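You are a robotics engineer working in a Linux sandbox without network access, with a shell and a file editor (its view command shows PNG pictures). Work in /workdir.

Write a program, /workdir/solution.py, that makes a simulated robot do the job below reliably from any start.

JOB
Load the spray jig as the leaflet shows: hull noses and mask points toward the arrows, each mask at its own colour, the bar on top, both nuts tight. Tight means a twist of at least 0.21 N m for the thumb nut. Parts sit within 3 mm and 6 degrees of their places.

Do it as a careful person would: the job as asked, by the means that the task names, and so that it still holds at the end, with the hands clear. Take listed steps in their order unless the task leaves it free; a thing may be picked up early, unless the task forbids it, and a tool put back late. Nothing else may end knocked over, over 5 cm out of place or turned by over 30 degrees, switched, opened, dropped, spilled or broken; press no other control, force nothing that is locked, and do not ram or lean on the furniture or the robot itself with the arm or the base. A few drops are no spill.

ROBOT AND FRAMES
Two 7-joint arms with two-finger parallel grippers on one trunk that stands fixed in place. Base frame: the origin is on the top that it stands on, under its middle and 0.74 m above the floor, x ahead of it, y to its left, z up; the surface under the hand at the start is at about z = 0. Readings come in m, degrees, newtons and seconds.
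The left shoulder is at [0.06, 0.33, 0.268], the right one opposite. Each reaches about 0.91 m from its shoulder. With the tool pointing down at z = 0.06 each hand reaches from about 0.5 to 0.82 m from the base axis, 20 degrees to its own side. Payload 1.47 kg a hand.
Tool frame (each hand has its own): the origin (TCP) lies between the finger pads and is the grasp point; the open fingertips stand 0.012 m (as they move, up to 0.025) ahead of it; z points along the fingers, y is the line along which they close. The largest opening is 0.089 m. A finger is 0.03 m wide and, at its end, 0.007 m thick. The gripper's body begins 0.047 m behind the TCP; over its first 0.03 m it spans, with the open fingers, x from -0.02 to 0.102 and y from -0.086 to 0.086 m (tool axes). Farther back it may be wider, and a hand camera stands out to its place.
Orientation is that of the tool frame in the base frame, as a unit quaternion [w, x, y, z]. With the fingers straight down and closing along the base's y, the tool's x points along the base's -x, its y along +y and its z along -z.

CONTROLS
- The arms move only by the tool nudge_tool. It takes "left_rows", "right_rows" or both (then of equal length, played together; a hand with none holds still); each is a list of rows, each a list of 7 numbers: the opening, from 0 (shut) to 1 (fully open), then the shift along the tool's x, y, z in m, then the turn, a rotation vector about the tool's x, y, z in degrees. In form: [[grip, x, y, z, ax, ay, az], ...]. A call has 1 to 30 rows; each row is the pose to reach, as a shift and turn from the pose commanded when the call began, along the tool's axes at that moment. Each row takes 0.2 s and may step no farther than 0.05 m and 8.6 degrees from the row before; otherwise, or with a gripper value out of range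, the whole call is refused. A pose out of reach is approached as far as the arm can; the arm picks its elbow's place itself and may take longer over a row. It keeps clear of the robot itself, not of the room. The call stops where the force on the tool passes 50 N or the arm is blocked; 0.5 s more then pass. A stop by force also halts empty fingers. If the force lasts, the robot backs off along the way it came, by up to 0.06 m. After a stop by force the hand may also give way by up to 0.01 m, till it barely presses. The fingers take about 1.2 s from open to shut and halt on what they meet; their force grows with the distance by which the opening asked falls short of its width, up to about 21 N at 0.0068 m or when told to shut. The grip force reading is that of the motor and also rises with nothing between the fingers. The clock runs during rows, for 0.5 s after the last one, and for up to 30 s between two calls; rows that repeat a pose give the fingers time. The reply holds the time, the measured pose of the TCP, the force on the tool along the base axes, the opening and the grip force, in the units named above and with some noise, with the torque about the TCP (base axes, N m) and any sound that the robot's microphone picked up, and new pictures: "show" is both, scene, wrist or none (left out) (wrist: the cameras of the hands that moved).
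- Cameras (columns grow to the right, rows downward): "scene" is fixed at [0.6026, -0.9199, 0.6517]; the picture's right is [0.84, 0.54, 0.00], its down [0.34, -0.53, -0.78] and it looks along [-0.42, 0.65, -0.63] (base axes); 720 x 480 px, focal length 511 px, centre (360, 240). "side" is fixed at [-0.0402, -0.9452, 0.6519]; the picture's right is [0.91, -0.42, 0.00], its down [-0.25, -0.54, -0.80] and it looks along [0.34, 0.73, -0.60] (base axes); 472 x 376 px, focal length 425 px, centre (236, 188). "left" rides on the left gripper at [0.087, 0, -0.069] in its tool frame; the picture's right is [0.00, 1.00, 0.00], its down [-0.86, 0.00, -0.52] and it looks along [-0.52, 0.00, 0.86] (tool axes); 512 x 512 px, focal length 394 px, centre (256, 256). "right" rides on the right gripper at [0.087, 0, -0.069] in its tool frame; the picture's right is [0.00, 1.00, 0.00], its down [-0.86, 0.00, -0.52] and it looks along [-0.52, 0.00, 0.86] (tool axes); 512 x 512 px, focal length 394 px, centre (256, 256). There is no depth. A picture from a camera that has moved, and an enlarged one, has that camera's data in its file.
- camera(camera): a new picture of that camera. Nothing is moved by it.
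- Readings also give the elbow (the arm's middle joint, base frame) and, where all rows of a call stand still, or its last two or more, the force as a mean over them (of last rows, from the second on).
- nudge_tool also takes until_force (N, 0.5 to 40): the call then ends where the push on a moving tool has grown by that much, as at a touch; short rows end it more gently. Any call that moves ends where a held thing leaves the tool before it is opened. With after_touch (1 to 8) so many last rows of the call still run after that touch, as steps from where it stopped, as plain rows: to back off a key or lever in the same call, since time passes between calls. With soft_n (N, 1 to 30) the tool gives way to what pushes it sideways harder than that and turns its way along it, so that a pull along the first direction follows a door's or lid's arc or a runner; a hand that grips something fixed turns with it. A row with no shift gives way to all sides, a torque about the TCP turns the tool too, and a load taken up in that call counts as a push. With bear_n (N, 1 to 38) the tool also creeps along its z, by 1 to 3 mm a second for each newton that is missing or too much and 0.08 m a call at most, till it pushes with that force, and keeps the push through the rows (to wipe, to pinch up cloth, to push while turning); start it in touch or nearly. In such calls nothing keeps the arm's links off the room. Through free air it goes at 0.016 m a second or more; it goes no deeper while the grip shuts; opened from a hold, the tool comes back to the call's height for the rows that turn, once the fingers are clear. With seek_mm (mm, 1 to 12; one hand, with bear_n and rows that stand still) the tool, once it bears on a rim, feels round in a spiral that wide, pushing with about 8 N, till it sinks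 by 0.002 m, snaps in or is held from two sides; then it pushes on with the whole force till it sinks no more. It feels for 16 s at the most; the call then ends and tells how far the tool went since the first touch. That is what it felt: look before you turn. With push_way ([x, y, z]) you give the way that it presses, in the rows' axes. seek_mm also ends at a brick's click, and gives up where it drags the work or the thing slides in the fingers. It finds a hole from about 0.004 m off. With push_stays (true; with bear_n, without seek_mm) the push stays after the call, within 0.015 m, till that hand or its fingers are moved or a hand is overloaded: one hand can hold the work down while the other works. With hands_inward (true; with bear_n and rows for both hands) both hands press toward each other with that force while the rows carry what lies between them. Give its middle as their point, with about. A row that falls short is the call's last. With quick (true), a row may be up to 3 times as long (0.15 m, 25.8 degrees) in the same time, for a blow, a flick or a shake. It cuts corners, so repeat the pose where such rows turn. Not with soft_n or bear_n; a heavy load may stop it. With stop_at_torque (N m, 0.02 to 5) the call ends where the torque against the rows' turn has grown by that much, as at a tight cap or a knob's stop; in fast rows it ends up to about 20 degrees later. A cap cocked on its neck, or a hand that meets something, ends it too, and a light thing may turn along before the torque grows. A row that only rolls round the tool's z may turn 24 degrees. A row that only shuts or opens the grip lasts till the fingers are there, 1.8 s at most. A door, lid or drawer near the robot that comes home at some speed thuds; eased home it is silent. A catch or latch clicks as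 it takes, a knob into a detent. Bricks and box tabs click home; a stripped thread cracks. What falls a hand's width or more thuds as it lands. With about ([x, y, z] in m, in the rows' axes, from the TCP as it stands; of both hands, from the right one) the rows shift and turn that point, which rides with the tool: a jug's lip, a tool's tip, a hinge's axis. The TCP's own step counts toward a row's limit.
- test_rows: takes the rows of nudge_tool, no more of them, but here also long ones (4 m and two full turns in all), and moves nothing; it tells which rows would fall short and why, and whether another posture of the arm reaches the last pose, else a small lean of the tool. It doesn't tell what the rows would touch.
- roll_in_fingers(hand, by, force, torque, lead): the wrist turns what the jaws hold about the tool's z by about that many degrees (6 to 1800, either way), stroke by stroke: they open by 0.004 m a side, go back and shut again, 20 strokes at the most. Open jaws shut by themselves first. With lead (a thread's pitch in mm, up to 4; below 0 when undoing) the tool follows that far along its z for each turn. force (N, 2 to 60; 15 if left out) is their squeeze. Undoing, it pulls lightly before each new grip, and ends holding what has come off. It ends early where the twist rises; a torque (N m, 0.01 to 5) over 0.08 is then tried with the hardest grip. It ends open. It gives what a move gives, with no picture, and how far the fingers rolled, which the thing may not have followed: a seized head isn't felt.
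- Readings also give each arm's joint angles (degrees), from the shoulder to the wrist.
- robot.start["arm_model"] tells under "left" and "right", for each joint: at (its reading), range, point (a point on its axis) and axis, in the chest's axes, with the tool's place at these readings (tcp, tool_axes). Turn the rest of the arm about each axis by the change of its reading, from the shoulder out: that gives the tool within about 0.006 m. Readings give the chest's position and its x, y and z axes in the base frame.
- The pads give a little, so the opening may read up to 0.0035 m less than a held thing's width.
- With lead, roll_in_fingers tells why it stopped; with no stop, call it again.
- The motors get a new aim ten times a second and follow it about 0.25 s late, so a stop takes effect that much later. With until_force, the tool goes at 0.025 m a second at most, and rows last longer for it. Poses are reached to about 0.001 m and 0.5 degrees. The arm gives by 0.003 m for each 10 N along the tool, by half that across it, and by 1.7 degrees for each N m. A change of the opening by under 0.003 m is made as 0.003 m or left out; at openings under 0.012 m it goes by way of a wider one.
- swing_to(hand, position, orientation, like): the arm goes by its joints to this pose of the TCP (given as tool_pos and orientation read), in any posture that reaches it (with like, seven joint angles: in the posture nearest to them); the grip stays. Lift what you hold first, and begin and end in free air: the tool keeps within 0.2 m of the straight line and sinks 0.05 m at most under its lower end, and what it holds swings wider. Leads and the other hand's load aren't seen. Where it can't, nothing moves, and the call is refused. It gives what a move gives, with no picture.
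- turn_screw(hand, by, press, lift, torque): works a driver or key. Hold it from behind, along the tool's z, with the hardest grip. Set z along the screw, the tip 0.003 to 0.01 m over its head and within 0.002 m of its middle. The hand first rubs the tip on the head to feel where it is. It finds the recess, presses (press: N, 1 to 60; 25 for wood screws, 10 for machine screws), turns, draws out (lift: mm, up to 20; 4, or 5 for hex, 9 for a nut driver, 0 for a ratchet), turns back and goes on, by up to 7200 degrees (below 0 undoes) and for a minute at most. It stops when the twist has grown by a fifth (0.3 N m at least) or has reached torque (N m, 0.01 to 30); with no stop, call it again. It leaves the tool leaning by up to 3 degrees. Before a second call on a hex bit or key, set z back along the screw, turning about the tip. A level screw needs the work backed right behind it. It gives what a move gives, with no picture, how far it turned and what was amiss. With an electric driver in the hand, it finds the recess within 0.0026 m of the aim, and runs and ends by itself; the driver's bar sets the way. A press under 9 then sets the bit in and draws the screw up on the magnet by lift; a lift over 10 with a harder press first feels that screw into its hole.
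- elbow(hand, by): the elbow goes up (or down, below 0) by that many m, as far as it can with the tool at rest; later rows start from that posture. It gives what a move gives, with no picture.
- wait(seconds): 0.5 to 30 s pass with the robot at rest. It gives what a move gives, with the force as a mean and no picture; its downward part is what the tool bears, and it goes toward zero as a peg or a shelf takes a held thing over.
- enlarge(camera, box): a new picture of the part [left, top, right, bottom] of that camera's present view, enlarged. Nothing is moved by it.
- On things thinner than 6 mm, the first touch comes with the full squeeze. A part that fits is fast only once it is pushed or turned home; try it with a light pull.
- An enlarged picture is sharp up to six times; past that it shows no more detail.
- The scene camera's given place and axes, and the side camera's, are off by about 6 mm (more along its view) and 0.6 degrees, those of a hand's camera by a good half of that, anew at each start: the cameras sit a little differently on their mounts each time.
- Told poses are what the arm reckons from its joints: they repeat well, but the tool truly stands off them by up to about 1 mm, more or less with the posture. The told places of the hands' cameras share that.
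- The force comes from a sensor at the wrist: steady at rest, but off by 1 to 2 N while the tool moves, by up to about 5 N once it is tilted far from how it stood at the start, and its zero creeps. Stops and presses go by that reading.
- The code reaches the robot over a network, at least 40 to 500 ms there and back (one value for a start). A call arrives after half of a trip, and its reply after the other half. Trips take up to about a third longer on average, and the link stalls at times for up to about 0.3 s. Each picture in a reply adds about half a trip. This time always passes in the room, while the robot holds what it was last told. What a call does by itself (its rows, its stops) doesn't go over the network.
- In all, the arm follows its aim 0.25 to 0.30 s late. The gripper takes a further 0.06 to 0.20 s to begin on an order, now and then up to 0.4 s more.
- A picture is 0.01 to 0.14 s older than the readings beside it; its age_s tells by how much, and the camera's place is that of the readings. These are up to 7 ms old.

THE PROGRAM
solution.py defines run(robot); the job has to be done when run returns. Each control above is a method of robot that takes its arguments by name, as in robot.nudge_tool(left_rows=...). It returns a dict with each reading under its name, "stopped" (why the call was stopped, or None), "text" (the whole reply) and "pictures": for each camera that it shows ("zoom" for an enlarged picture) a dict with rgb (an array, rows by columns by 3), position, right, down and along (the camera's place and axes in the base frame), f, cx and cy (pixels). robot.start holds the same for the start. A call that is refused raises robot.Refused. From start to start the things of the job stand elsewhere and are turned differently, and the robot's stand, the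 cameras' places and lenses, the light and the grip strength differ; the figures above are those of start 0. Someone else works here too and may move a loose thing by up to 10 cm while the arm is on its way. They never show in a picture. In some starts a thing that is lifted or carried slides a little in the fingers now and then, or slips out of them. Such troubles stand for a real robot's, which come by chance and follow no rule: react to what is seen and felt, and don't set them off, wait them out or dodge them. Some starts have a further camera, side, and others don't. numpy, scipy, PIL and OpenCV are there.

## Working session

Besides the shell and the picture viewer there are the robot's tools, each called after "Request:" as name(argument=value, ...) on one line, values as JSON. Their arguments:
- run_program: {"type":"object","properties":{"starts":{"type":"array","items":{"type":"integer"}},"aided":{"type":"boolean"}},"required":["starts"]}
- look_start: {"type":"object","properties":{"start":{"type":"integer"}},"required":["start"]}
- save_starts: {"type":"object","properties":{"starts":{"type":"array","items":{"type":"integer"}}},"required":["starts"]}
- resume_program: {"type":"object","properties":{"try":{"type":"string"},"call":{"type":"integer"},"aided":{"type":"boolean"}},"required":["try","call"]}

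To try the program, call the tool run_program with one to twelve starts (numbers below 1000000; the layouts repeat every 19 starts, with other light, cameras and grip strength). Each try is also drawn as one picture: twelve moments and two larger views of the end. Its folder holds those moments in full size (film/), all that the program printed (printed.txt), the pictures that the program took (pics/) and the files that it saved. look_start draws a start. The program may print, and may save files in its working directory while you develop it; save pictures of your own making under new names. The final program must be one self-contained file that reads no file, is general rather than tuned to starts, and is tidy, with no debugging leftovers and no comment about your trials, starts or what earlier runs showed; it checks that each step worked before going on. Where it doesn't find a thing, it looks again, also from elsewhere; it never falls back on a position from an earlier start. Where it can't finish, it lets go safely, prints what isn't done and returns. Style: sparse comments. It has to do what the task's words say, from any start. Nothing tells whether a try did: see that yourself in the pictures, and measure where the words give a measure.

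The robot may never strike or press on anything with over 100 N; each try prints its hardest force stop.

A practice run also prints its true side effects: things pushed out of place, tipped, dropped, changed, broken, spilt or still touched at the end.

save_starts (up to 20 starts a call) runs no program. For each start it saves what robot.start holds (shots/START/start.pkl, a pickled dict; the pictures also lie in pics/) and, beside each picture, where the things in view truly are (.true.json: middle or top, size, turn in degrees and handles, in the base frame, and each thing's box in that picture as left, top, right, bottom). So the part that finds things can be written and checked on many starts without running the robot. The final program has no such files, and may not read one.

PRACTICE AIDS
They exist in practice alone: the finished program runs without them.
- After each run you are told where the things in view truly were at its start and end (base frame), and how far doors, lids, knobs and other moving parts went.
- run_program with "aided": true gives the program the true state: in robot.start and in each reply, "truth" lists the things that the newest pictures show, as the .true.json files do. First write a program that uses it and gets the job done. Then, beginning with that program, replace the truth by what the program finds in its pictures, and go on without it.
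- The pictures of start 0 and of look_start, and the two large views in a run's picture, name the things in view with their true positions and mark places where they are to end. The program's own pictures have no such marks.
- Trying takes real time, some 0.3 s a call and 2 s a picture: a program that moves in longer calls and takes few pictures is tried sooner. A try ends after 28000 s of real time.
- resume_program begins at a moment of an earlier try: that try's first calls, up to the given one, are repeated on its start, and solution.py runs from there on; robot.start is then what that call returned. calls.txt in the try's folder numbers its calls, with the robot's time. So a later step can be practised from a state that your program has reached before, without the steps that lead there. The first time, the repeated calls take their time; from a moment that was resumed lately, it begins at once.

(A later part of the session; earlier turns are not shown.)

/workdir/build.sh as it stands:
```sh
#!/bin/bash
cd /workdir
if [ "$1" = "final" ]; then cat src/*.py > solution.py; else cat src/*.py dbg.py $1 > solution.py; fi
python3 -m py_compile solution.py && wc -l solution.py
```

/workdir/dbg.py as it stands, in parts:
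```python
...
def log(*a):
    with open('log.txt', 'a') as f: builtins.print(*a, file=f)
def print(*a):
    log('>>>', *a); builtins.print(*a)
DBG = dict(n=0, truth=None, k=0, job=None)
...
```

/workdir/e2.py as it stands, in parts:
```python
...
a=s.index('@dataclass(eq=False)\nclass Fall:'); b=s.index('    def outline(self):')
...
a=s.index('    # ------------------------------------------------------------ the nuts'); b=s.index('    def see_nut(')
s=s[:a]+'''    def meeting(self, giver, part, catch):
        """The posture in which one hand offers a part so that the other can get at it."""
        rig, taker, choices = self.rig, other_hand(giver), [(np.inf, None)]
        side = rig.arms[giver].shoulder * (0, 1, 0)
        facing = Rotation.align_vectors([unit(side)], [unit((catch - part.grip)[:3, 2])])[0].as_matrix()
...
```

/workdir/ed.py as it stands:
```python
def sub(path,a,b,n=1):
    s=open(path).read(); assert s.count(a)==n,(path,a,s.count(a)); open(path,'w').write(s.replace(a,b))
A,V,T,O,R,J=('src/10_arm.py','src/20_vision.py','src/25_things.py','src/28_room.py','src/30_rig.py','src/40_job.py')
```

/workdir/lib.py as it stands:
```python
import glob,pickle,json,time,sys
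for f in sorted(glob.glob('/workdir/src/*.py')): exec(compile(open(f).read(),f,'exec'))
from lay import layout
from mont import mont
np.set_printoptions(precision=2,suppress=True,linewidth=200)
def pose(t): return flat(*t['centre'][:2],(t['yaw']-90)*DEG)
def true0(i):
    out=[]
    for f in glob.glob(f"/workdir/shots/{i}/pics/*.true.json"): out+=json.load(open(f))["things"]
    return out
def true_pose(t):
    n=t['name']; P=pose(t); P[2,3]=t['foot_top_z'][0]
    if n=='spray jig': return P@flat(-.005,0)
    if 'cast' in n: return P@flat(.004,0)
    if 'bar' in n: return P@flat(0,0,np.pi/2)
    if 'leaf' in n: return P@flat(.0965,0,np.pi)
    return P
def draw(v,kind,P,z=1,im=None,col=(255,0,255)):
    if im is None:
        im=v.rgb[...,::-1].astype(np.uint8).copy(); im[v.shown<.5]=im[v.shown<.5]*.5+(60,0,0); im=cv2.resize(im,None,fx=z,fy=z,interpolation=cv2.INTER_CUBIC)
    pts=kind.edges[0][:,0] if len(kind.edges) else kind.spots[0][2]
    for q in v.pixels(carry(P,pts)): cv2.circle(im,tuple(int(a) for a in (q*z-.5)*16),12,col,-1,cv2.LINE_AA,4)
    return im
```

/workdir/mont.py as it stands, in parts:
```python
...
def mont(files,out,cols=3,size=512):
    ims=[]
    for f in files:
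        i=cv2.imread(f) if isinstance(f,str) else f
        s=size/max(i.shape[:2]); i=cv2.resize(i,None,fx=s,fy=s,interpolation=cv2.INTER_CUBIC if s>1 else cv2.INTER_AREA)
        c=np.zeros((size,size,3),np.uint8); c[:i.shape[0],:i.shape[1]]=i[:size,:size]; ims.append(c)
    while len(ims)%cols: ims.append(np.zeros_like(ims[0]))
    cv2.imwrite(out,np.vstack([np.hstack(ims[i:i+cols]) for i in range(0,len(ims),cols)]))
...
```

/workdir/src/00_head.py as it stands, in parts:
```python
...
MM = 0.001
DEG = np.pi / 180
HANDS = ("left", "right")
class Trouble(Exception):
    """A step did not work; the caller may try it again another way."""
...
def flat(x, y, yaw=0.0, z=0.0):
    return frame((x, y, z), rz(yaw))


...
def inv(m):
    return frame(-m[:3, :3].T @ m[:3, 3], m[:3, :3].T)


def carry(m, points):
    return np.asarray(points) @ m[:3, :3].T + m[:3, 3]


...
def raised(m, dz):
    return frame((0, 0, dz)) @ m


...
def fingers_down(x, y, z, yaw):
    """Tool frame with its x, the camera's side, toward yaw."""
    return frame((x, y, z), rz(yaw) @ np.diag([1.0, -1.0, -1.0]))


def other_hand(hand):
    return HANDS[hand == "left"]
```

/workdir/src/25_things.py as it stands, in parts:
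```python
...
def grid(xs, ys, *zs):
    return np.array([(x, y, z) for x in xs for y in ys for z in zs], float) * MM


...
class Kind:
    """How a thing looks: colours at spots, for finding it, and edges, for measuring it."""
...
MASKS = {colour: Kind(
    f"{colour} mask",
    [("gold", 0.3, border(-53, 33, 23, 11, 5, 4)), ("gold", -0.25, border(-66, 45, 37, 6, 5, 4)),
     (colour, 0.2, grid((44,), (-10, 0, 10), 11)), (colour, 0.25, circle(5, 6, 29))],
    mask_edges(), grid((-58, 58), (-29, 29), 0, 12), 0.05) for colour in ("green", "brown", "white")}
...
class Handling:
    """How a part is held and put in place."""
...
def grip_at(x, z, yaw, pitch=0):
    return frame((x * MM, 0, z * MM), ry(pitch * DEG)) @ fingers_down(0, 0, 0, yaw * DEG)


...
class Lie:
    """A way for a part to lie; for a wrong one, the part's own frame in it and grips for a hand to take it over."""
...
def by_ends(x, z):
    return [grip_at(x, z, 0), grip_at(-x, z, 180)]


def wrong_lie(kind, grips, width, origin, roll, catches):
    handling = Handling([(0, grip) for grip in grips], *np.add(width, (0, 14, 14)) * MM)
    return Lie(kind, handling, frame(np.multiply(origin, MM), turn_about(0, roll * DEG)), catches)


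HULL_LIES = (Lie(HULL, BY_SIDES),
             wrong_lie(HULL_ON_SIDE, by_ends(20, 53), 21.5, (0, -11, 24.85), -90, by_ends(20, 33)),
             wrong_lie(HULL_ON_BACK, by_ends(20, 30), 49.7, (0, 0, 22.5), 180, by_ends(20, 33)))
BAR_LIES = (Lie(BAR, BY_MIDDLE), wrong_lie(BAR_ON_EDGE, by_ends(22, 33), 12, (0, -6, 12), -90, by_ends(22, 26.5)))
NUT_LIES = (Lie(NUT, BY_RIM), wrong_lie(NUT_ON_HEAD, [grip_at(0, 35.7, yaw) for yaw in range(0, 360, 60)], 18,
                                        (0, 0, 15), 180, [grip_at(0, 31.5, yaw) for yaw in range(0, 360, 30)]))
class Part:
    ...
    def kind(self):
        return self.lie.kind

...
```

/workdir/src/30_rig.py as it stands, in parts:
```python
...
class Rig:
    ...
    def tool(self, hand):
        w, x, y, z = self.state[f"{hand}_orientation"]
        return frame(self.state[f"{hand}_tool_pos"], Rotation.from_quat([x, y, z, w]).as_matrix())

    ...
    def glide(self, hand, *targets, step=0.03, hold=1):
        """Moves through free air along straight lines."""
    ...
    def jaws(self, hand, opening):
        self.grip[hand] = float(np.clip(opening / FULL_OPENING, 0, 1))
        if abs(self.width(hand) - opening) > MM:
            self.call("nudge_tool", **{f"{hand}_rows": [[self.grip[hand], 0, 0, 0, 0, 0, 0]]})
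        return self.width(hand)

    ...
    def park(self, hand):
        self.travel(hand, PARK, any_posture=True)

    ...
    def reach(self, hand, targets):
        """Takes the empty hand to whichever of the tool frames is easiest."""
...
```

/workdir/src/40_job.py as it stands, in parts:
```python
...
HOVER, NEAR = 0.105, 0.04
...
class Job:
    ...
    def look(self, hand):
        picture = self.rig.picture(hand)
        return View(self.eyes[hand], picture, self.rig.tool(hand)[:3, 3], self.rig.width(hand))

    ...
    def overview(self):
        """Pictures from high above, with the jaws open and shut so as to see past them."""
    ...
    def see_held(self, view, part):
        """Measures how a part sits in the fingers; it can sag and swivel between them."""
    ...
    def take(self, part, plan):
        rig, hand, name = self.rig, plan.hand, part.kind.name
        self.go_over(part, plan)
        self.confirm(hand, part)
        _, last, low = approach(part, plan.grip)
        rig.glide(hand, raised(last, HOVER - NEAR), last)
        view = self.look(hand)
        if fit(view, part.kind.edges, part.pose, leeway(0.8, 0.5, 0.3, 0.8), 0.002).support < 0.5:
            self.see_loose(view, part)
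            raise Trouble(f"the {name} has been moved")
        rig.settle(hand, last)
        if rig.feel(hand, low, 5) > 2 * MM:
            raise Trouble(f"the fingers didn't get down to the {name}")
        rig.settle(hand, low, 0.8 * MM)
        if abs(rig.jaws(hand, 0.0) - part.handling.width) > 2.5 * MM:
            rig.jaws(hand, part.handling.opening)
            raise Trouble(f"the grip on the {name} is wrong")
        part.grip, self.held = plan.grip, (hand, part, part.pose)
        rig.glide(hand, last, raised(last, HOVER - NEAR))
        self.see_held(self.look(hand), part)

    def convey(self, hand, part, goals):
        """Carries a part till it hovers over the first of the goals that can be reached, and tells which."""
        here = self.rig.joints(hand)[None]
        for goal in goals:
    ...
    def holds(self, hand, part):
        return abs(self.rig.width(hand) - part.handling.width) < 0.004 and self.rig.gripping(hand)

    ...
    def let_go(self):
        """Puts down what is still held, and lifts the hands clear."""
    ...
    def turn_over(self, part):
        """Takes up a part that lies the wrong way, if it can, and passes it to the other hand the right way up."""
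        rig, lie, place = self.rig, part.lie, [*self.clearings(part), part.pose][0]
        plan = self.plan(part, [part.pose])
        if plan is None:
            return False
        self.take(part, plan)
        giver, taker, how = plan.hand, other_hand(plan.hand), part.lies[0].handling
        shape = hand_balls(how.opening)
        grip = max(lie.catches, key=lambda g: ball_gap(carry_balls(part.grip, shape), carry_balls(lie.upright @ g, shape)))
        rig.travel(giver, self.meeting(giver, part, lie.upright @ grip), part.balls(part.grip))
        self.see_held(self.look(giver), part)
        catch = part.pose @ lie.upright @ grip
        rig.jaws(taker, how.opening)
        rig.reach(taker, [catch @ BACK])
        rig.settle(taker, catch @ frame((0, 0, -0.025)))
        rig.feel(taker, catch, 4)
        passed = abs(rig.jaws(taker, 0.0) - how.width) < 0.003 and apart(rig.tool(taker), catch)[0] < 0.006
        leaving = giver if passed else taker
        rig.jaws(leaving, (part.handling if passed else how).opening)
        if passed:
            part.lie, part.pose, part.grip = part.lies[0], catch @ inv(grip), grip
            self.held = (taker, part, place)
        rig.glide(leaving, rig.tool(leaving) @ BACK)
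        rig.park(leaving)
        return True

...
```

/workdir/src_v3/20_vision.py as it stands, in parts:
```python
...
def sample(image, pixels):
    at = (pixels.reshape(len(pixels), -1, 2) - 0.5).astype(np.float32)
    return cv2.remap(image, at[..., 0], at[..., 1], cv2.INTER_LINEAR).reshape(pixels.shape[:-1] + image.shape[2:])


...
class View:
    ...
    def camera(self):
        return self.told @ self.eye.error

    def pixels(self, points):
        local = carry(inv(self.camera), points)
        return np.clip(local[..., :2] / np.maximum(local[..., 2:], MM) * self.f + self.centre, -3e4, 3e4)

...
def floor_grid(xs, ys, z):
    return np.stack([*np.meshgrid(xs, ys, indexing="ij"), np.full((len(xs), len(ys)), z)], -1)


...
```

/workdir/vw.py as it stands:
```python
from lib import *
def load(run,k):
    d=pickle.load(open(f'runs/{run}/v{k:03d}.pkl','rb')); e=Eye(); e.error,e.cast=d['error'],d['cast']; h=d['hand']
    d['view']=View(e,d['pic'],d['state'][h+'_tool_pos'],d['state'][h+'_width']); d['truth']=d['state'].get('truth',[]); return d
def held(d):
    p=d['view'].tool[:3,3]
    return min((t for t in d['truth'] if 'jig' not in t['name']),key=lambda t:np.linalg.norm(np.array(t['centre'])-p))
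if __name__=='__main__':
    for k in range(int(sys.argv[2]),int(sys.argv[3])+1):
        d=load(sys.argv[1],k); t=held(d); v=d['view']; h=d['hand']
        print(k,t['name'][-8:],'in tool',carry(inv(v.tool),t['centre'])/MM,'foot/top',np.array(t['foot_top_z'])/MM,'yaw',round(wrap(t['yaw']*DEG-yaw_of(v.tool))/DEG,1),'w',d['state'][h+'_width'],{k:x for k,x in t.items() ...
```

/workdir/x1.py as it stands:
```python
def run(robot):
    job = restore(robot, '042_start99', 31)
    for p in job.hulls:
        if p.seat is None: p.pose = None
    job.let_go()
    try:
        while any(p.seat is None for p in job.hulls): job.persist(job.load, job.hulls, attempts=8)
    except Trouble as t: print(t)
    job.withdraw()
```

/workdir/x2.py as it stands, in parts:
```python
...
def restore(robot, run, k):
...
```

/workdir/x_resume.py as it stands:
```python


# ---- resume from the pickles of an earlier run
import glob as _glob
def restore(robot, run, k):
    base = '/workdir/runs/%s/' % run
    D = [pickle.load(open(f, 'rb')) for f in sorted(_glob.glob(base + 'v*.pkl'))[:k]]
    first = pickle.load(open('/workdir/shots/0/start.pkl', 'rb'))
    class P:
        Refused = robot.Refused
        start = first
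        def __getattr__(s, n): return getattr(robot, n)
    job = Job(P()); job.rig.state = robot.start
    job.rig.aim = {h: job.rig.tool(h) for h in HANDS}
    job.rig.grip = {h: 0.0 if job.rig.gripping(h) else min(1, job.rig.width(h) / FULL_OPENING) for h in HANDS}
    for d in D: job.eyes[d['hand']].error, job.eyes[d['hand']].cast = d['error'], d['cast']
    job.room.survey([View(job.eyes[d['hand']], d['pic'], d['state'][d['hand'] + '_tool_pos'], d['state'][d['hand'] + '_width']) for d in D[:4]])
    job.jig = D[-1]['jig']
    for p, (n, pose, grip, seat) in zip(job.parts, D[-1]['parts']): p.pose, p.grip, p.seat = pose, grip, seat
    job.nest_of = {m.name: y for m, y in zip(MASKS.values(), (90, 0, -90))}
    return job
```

View /workdir/v/a.png

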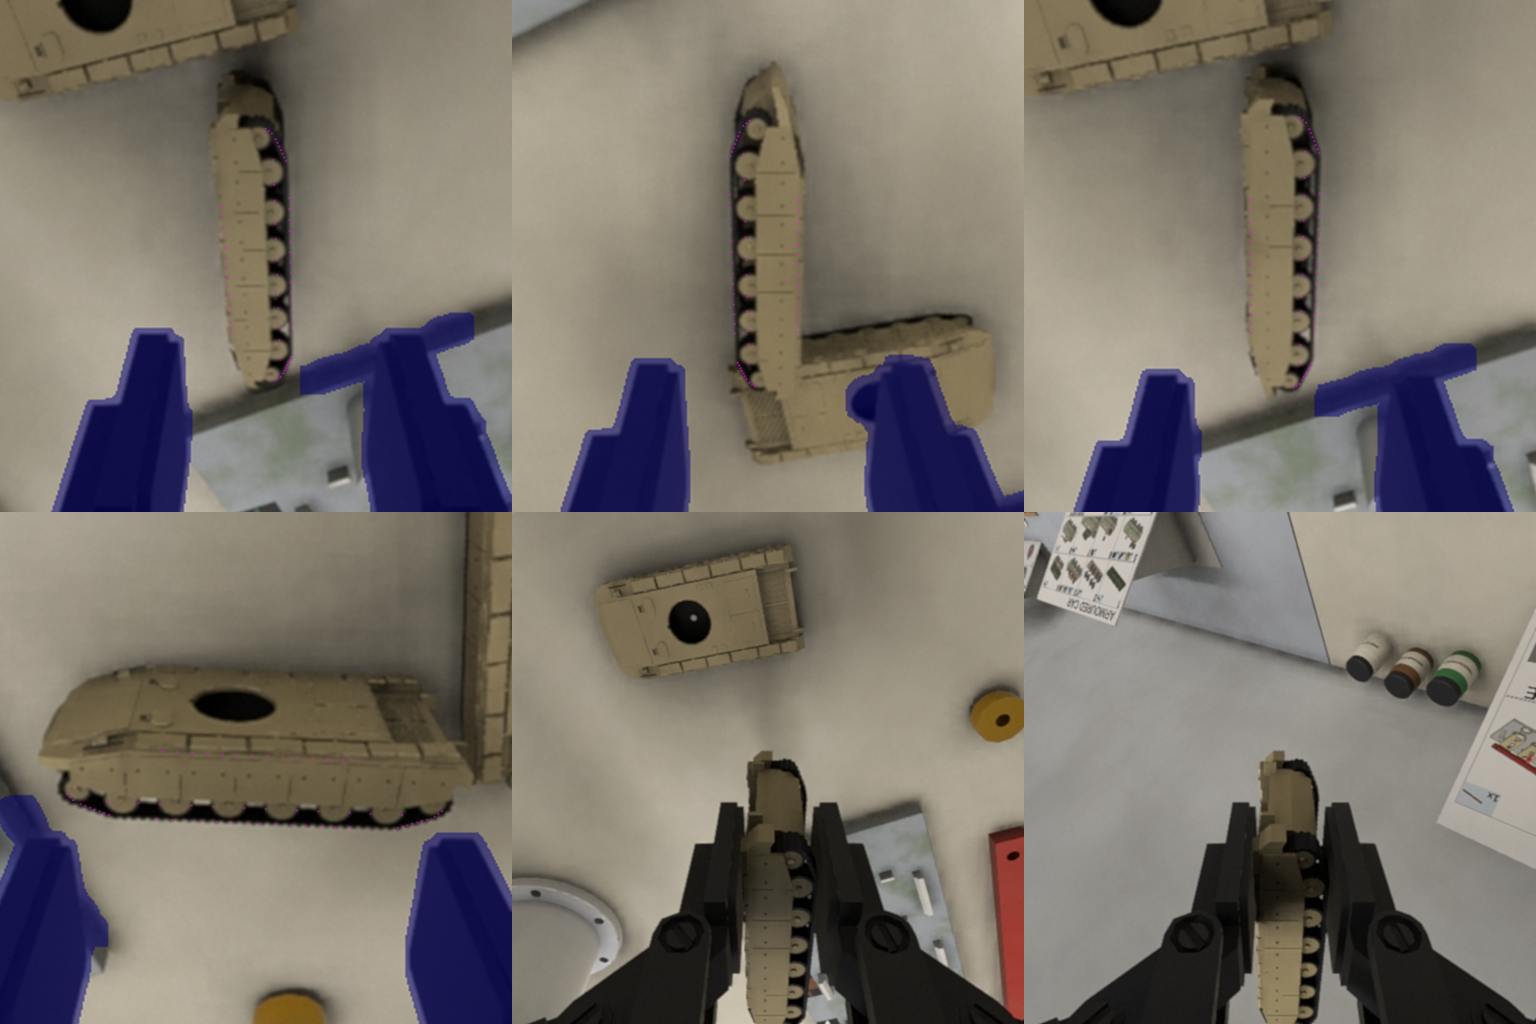

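```bash
cd /workdir && cat > e5.py <<'E'
from ed import *
sub(J,'''        rig.glide(hand, last, raised(last, HOVER - NEAR))
        self.see_held(self.look(hand), part)
''','''        rig.glide(hand, last, raised(last, HOVER - NEAR))
        if not self.holds(hand, part):
            raise Trouble(f"the {name} has slipped out")
        if not part.fallen:
            self.see_held(self.look(hand), part)
''')
sub(J,'''        self.see_held(self.look(giver), part)
        catch = part.pose @ lie.upright @ grip
''','''        catch = rig.tool(giver) @ inv(part.grip) @ lie.upright @ grip
''')
E
python3 e5.py; cat x_resume.py x1.py > x2.py; ./build.sh x2.py
```

```text
1997 solution.py
```

Request:
resume_program(try="042_start99", call=61, aided=true)

```text
start 99: the program ran to its end; ended at 574 s after 196 calls; force stops 0; side effects: none; picture: runs/045_start99/film.png
truly, at the start (base frame, m): spray jig middle [0.312, 0.18, 0.041], turned -90.0 degrees; plain sand casting middle [0.302, 0.429, 0.011], turned -79.0 degrees; green spray mask middle [0.175, -0.251, 0.015], turned 41.0 degrees; plain sand casting middle [0.306, 0.515, 0.011], turned -103.0 degrees; brown spray mask middle [0.192, -0.056, 0.015], turned -82.0 degrees; plain sand casting middle [0.261, 0.667, 0.011], turned 10.0 degrees; white spray mask middle [0.331, -0.154, 0.015], turned 92.0 degrees; clamp bar middle [0.44, 0.129, 0.006], turned -92.0 degrees; thumb nut middle [0.447, 0.397, 0.008], turned -105.0 degrees; thumb nut middle [0.29, -0.051, 0.008], turned -164.0 degrees; spray jig leaflet middle [0.594, 0.166, 0.133], turned -88.0 degrees; green paint jar middle [0.656, -0.14, 0.036], turned -102.0 degrees; brown paint jar middle [0.668, -0.215, 0.036],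 turned -88.0 degrees; white paint jar middle [0.656, -0.29, 0.036], turned -74.0 degrees
truly, at the end (base frame, m): spray jig middle [0.312, 0.18, 0.041], turned -90.0 degrees; plain sand casting middle [0.321, 0.27, 0.025], turned -90.0 degrees; green spray mask middle [0.175, -0.251, 0.015], turned 41.0 degrees; plain sand casting middle [0.322, 0.18, 0.025], turned -90.0 degrees; brown spray mask middle [0.192, -0.056, 0.015], turned -82.0 degrees; plain sand casting middle [0.322, 0.09, 0.025], turned -90.0 degrees; white spray mask middle [0.331, -0.154, 0.015], turned 92.0 degrees; clamp bar middle [0.44, 0.129, 0.006], turned -92.0 degrees; thumb nut middle [0.447, 0.397, 0.008], turned -105.0 degrees; thumb nut middle [0.29, -0.051, 0.008], turned -164.0 degrees
load: the hull on its side lies otherwise than planned for
load: the hull had to be turned over
load: stopped in row 6 (left hand): the held thing left the tool; the commanded pose is now the measured one
load: the hull has been moved
load: stopped in row 5 (right hand): the held thing left the tool; the commanded pose is now the measured one
```

```bash
cd /workdir && for s in 97 98 101 102 103; do echo $s $(grep -c '>>>' runs/042_start$s/log.txt) $(grep -m1 ' load ' runs/042_start$s/log.txt) $(grep -m1 see_loose runs/042_start$s/log.txt | cut -c1-30); done; sed -n 1,12p runs/042_start97/log.txt | cut -c1-150; grep -n "" runs/042_start97/calls.txt | sed -n 38,50p | cut -c1-120
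```

```text
97 3 #39 t=80 load {'attempt': 0} v015 see_loose hull 0.86
98 4 #39 t=71 load {'attempt': 0} v015 see_loose hull 0.83
101 1 #39 t=81 load {'attempt': 0} v015 see_loose hull 0.79
102 2 #40 t=74 load {'attempt': 0} v015 see_loose hull 0.86
103 2 #40 t=72 load {'attempt': 0} v015 see_loose hull 0.90
#0 t=0 survey  {'attempt': 0}
#10 t=19 calibrate left {'attempt': 0}
#24 t=49 calibrate right {'attempt': 0}
#39 t=80 load  {'attempt': 0}
#39 t=80 plan hull 
   #39 plan -> left 6.0 grip [-14.    0.   31.8] yaw 180 goal 1 (1.3s)
#39 t=80 take hull 
      v015 see_loose hull 0.86/3 moved [ 0.9 -0.6  0.1] [-0.  -0.  -2.9] err [-0.   0.2  0.1] [-0.  -0.   0.6]
   #49 feel -> 0.5 mm (0.0s)
      v017 see_held hull 0.90/1 moved [0.2 0.1 0.3] [-0.  -0.3  0. ] err [ 0.   0.7 -0.3] [-0.1 -0.4  0.6]
#55 t=119 convey left hull 
#57 t=124 insert left hull 
38:38 78.8 s swing_to
39:39 80.0 s nudge_tool
40:40 93.2 s swing_to
41:41 96.0 s swing_to
42:42 97.5 s nudge_tool
43:43 99.6 s swing_to
44:44 101.5 s swing_to
45:45 102.6 s nudge_tool
46:46 104.8 s nudge_tool
47:47 106.0 s nudge_tool
48:48 107.5 s nudge_tool
49:49 110.0 s nudge_tool
50:50 111.3 s nudge_tool
```

```bash
cd /workdir && cat > x_flip.py <<'E'
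def flip(job, part, wrong, grips, catches):
    """experiment: put a part down the wrong way by the hand-over in reverse"""
    lies = part.lies; h = lies[0].handling
    fake = Lie(lies[0].kind, Handling([(0, g) for g in grips], h.width, h.opening, h.release), inv(wrong.upright), catches)
    part.lies, part.lie = (wrong, fake), fake
    sl = Job.see_loose
    def only(self, view, p):
        keep = p.lies; p.lies = (p.lie,)
        try: sl(self, view, p)
        finally: p.lies = keep
    Job.see_loose = only
    for _ in range(3):
        try:
            if job.turn_over(part): break
        except Trouble as t: print('flip', t)
    job.let_go(); Job.see_loose = sl
    at = part.pose[:2, 3]
    job.rig.jaws('left', .05); job.rig.jaws('right', .05)
    hand = HANDS[bool(at[1] < 0)]; job.rig.park(other_hand(hand)); looks(job, hand, at, part.kind.name)
    part.lies, part.lie = lies, lies[0]
    return at
E
cat > x1.py <<'E'
def run(robot):
    job = restore(robot, '042_start101', 15)
    flip(job, job.hulls[0], HULL_LIES[2], by_ends(20, 33), by_ends(20, 30))
    flip(job, job.bar, BAR_LIES[1], by_ends(22, 26.5), by_ends(22, 33))
    flip(job, job.nuts[0], NUT_LIES[1], NUT_LIES[1].catches[::2], [grip_at(0, 35.7, y) for y in range(0, 360, 30)])
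    under = Kind('upturned mask', MASKS['green'].spots, MASKS['green'].edges, grid((-58, 58), (-29, 29), 0, 28), .05)
    for c in ('green', 'white'):
        flip(job, job.masks[c], wrong_lie(under, [], 57.2, (0, 0, 28.3), 180, []), [grip_at(0, 39.3, y) for y in (0, 180)], [grip_at(-10, 39, y) for y in (0, 180)])
    job.overview()
E
cat x_resume.py x_flip.py x1.py > x2.py; ./build.sh x2.py
```

```text
2018 solution.py
```

Request:
resume_program(try="042_start101", call=39, aided=true)

```text
start 101: the program crashed; ended at 162 s after 40 calls; force stops 0; side effects: none; picture: runs/046_start101/film.png
truly, at the start (base frame, m): spray jig middle [0.312, 0.18, 0.041], turned -90.0 degrees; plain sand casting middle [0.174, 0.469, 0.011], turned 87.0 degrees; green spray mask middle [0.38, -0.284, 0.015], turned 174.0 degrees; plain sand casting middle [0.402, 0.544, 0.011], turned -142.0 degrees; brown spray mask middle [0.177, -0.068, 0.015], turned -140.0 degrees; plain sand casting middle [0.574, 0.436, 0.011], turned 124.0 degrees; white spray mask middle [0.326, -0.152, 0.015], turned 116.0 degrees; clamp bar middle [0.446, 0.148, 0.006], turned -95.0 degrees; thumb nut middle [0.392, 0.437, 0.008], turned 179.0 degrees; thumb nut middle [0.362, -0.056, 0.008], turned -22.0 degrees; spray jig leaflet middle [0.616, 0.142, 0.133], turned -89.0 degrees; green paint jar middle [0.656, -0.14, 0.036], turned -102.0 degrees
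truly, at the end (base frame, m): spray jig middle [0.312, 0.18, 0.041], turned -90.0 degrees; plain sand casting middle [0.174, 0.469, 0.011], turned 87.0 degrees; green spray mask middle [0.38, -0.284, 0.015], turned 174.0 degrees; plain sand casting middle [0.402, 0.544, 0.011], turned -142.0 degrees; brown spray mask middle [0.177, -0.068, 0.015], turned -140.0 degrees; plain sand casting middle [0.485, -0.15, 0.011], turned -90.0 degrees; white spray mask middle [0.326, -0.152, 0.015], turned 116.0 degrees; clamp bar middle [0.446, 0.148, 0.006], turned -95.0 degrees; thumb nut middle [0.392, 0.437, 0.008], turned 179.0 degrees; thumb nut middle [0.362, -0.056, 0.008], turned -22.0 degrees; green paint jar middle [0.656, -0.14, 0.036], turned -102.0 degrees; brown paint jar middle [0.668, -0.215, 0.036], turned -88.0 degrees; white paint jar middle [0.656, -0.29, 0.036], turned -74.0 degrees; spray jig leaflet middle [0.616, 0.142, 0.133], turned -89.0 degrees
Traceback (most recent call last):
  File "solution.py", line 2012, in run
    flip(job, job.hulls[0], HULL_LIES[2], by_ends(20, 33), by_ends(20, 30))
    ~~~~^^^^^^^^^^^^^^^^^^^^^^^^^^^^^^^^^^^^^^^^^^^^^^^^^^^^^^^^^^^^^^^^^^^
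  File "solution.py", line 2007, in flip
    hand = HANDS[bool(at[1] < 0)]; job.rig.park(other_hand(hand)); looks(job, hand, at, part.kind.name)
                                                                   ^^^^^
NameError: name 'looks' is not defined. Did you mean: 'look'?
```

```bash
cd /workdir && cut -c1-160 runs/046_start101/log.txt; cat >> x_flip.py <<'E'
def looks(job, hand, at, tag):
    for yaw, z in ((0, .14), (90, .14), (200, .11)):
        try: job.rig.reach(hand, [fingers_down(at[0], at[1], z, (yaw + d) * DEG) for d in (0, 20, -20, 40, -40)])
        except Trouble as t: log(t); continue
        job.look(hand); log(tag, DBG['k'], [(t['name'][-6:], t['centre'], t['yaw'], t['tilt'], t['foot_top_z']) for t in DBG['truth'] if np.hypot(t['centre'][0] - at[0], t['centre'][1] - at[1]) < .06])
E
cat x_resume.py x_flip.py x1.py > x2.py; ./build.sh x2.py
```

```text
#0 t=81 turn_over hull 
#0 t=81 plan hull 
   #0 plan -> left 1.2 grip [20.  0. 33.] yaw 0 goal 0 (0.1s)
#0 t=81 take hull 
      v001 see_loose hull 0.81/7 moved [0.5 1.8 0. ] [0.  0.  2.4] err [-0.1 -0.5  0. ] [0. 0. 0.]
   #13 feel -> -0.0 mm (0.0s)
   #21 REFUSED swing_to was refused: it found no way there; nothing moved
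   #21 POSTURE left from [  6.  10.  -3.   3. -13. 159. 105.] asked [  7. -12.   1.  76.  41. 120. 100.] got [  6.  10.  -3.   3. -13. 159. 105.]
   #28 feel -> -0.2 mm (0.0s)
#32 t=144 put_down right upturned hull 
#33 t=145 convey right upturned hull 
   #36 t=155 nudge_tool: stopped in row 19 (right hand): touch
   #36 feel -> 6.1 mm (0.0s)
2023 solution.py
```

Request:
resume_program(try="042_start101", call=39, aided=true)

```text
start 101: the program ran to its end; ended at 568 s after 246 calls; force stops 0; side effects: none; picture: runs/047_start101/film.png
truly, at the start (base frame, m): spray jig middle [0.312, 0.18, 0.041], turned -90.0 degrees; plain sand casting middle [0.174, 0.469, 0.011], turned 87.0 degrees; green spray mask middle [0.38, -0.284, 0.015], turned 174.0 degrees; plain sand casting middle [0.402, 0.544, 0.011], turned -142.0 degrees; brown spray mask middle [0.177, -0.068, 0.015], turned -140.0 degrees; plain sand casting middle [0.574, 0.436, 0.011], turned 124.0 degrees; white spray mask middle [0.326, -0.152, 0.015], turned 116.0 degrees; clamp bar middle [0.446, 0.148, 0.006], turned -95.0 degrees; thumb nut middle [0.392, 0.437, 0.008], turned 179.0 degrees; thumb nut middle [0.362, -0.056, 0.008], turned -22.0 degrees; spray jig leaflet middle [0.616, 0.142, 0.133], turned -89.0 degrees; green paint jar middle [0.656, -0.14, 0.036], turned -102.0 degrees
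truly, at the end (base frame, m): spray jig middle [0.312, 0.18, 0.041], turned -90.0 degrees; plain sand casting middle [0.174, 0.469, 0.011], turned 87.0 degrees; green spray mask middle [0.46, -0.269, 0.015], turned -90.0 degrees; plain sand casting middle [0.402, 0.544, 0.011], turned -142.0 degrees; brown spray mask middle [0.177, -0.068, 0.015], turned -140.0 degrees; plain sand casting middle [0.486, -0.15, 0.011], turned -90.0 degrees; white spray mask middle [0.31, -0.24, 0.015], turned -90.0 degrees; clamp bar middle [0.445, 0.14, 0.012], turned -95.0 degrees; thumb nut middle [0.392, 0.437, 0.008], turned 179.0 degrees; thumb nut middle [0.279, -0.029, 0.008], turned 22.0 degrees
flip the green mask has been moved
flip the green mask has been moved
```

```bash
cd /workdir && grep -E "^(upturned|bar on|green|white)|REFUSED|POSTURE|>>>|stopped" runs/047_start101/log.txt | cut -c1-200; cat > t47.py <<'E'
from vw import *
import re
L=open('runs/047_start101/log.txt').read()
ks=[int(m[2]) for m in re.finditer(r'^(upturned mask|bar on its edge) (\d+)',L,re.M)]
print(ks)
mont([load('047_start101',k)['view'].rgb[...,::-1].astype(np.uint8) for k in ks[:9]],'v/a.png',3,480)
E
python3 t47.py
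```

```text
   #16 REFUSED swing_to was refused: it found no way there; nothing moved
   #16 POSTURE left from [  6.  16. -11.  55.  -3. 106.  60.] asked [  6.  11.  -1.   3. -14. 158. 103.] got [  6.  16. -11.  55.  -3. 106.  60.]
   #32 t=147 nudge_tool: stopped in row 19 (right hand): touch
upturned hull 3 [('asting', [0.486, -0.15, 0.011], -90.0, 180, [0.0, 0.023])]
upturned hull 4 [('asting', [0.486, -0.15, 0.011], -90.0, 180, [0.0, 0.023])]
upturned hull 5 [('asting', [0.486, -0.15, 0.011], -90.0, 180, [0.0, 0.023])]
   #74 t=229 nudge_tool: stopped in row 19 (left hand): touch
bar on its edge 8 [('mp bar', [0.445, 0.14, 0.012], -95.0, 90, [0.0, 0.024])]
bar on its edge 9 [('mp bar', [0.445, 0.14, 0.012], -95.0, 90, [0.0, 0.024])]
bar on its edge 10 [('mp bar', [0.445, 0.14, 0.012], -95.0, 90, [0.0, 0.024])]
   #100 POSTURE right from [ -2. -25.   1.  76.   1. 100.  -1.] asked [ 32. -43. -22. 113.  30.  73. -65.] got [-25. -36.   4. 109.  59.  96. -85.]
   #117 t=315 nudge_tool: stopped in row 19 (right hand): touch
upturned nut 13 [('mb nut', [0.279, -0.029, 0.008], 22.0, 180, [0.0, 0.015])]
upturned nut 14 [('mb nut', [0.279, -0.029, 0.008], 22.0, 180, [0.0, 0.015])]
upturned nut 15 [('mb nut', [0.279, -0.029, 0.008], 22.0, 180, [0.0, 0.015])]
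>>> flip the green mask has been moved
>>> flip the green mask has been moved
   #161 POSTURE right from [  0. -25.  -0.  75.   0. 100.   0.] asked [ 35. -42. -23. 112.  30.  71.  70.] got [-64. -40.  20. 106.  77. 117.  43.]
   #178 t=442 nudge_tool: stopped in row 19 (right hand): touch
upturned mask 22 [('y mask', [0.46, -0.269, 0.015], -90.0, 180, [0.0, 0.029])]
upturned mask 23 [('y mask', [0.46, -0.269, 0.015], -90.0, 180, [0.0, 0.029])]
upturned mask 24 [('y mask', [0.46, -0.269, 0.015], -90.0, 180, [0.0, 0.029])]
   #223 t=527 nudge_tool: stopped in row 19 (right hand): touch
upturned mask 27 [('y mask', [0.31, -0.24, 0.015], -90.0, 180, [0.0, 0.029])]
upturned mask 28 [('y mask', [0.31, -0.24, 0.015], -90.0, 180, [0.0, 0.029])]
upturned mask 29 [('y mask', [0.31, -0.24, 0.015], -90.0, 180, [0.0, 0.029])]
[8, 9, 10, 22, 23, 24, 27, 28, 29]
```

View /workdir/v/a.png

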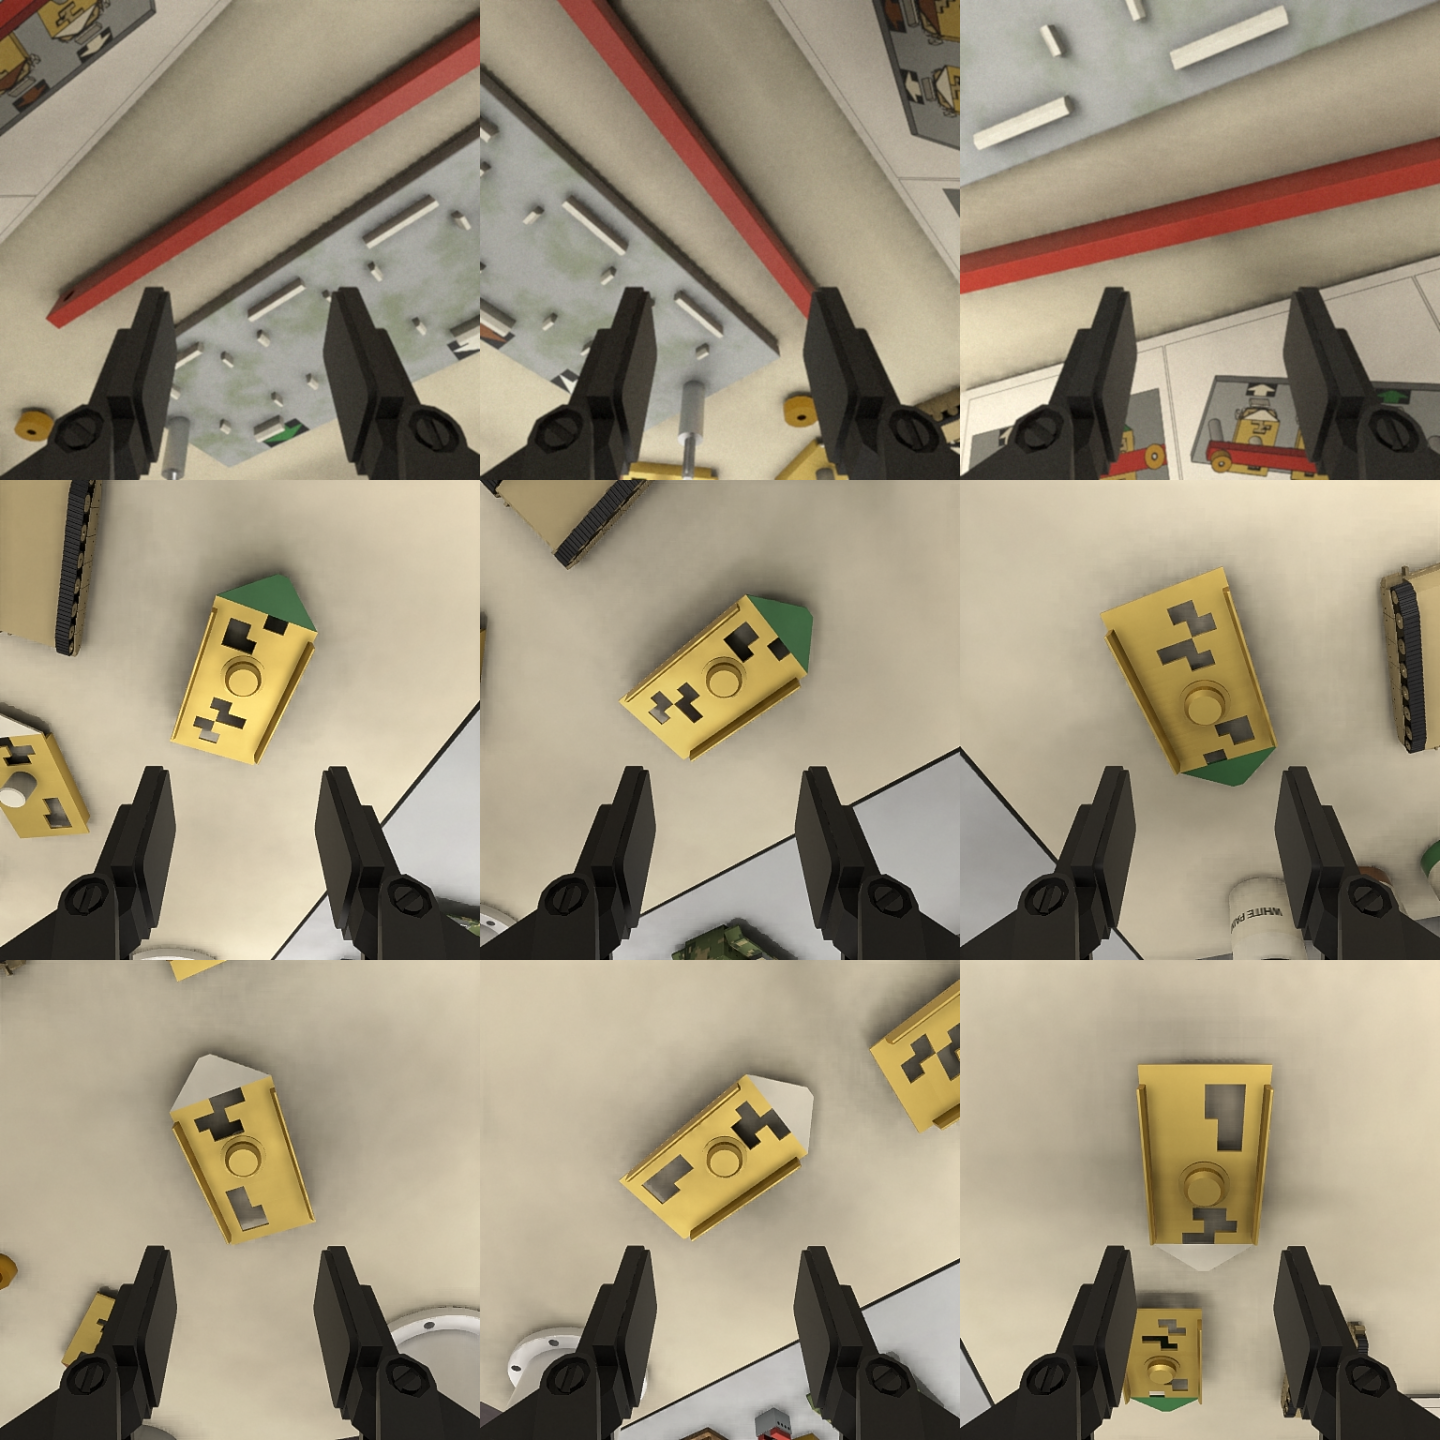

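```bash
cd /workdir && grep -n -B8 -A3 "has been moved" runs/047_start101/log.txt | cut -c1-170; cat > t49.py <<'E'
from vw import *
ims=[]
for k,P in [(22,flat(.46-.0,-.269,-180*DEG)),(23,flat(.46,-.269,-180*DEG)),(29,flat(.31,-.24,-180*DEG))]:
  row=[]
  for z in (.0188,.0283):
    v=load('047_start101',k)['view']
    g=floor_grid(np.arange(-70,70,.2)*MM,np.arange(40,-40,-.2)*MM,z).swapaxes(0,1)
    im=sample(v.rgb,v.pixels(carry(P,g)))[...,::-1].astype(np.uint8).copy()
    for a in range(0,700,50): cv2.line(im,(a,0),(a,399),(255,0,255) if a==350 else (255,200,0),1)
    for a in range(0,400,50): cv2.line(im,(0,a),(699,a),(255,0,255) if a==200 else (255,200,0),1)
    row.append(im)
  print(k,carry(inv(P),v.camera[:3,3])/MM); ims.append(np.hstack(row))
cv2.imwrite('v/a.png',np.vstack(ims))
E
python3 t49.py
```

```text
44-upturned nut 14 [('mb nut', [0.279, -0.029, 0.008], 22.0, 180, [0.0, 0.015])]
45-upturned nut 15 [('mb nut', [0.279, -0.029, 0.008], 22.0, 180, [0.0, 0.015])]
46-#129 t=338 turn_over green mask 
47-#129 t=338 plan green mask 
48-   #129 plan -> right 1.3 grip [ 0.   0.  39.3] yaw 0 goal 0 (0.1s)
49-#129 t=338 take green mask 
50-      v016 see_loose green mask 0.98/8 moved [ 1.  -2.4  0.4] [-0.1 -0.3 -5. ] err [-0.7 -2.5  0.4] [-0.1 -0.3 -0.2]
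51-      v017 see_loose green mask 0.99/8 moved [0.4 0.3 0.3] [-0.3 -0.2  0.1] err [-0.3 -2.3  0.7] [-0.4 -0.5 -0.1]
52:>>> flip the green mask has been moved
53-#135 t=349 turn_over green mask 
54-#135 t=349 plan green mask 
55-   #135 plan -> right 2.2 grip [ 0.   0.  39.3] yaw 180 goal 0 (0.2s)
56-#135 t=349 take green mask 
57-      v018 see_loose green mask 1.00/8 moved [ 0.1  4.3 -0.2] [ 0.6  0.8 -0.1] err [-0.2  2.   0.5] [ 0.2  0.3 -0.2]
58-      v019 see_loose green mask 0.99/8 moved [-0.3  0.1 -0.2] [-0.1 -0.1  0. ] err [-0.5  2.1  0.2] [ 0.1  0.2 -0.2]
59:>>> flip the green mask has been moved
60-#141 t=364 turn_over green mask 
61-#141 t=364 plan green mask 
62-   #141 plan -> left 4.5 grip [ 0.   0.  39.3] yaw 180 goal 0 (0.3s)
22 [-81.81 -28.65 208.43]
23 [-55.87 -65.71 208.55]
29 [ 86.59  -0.67 179.24]
```

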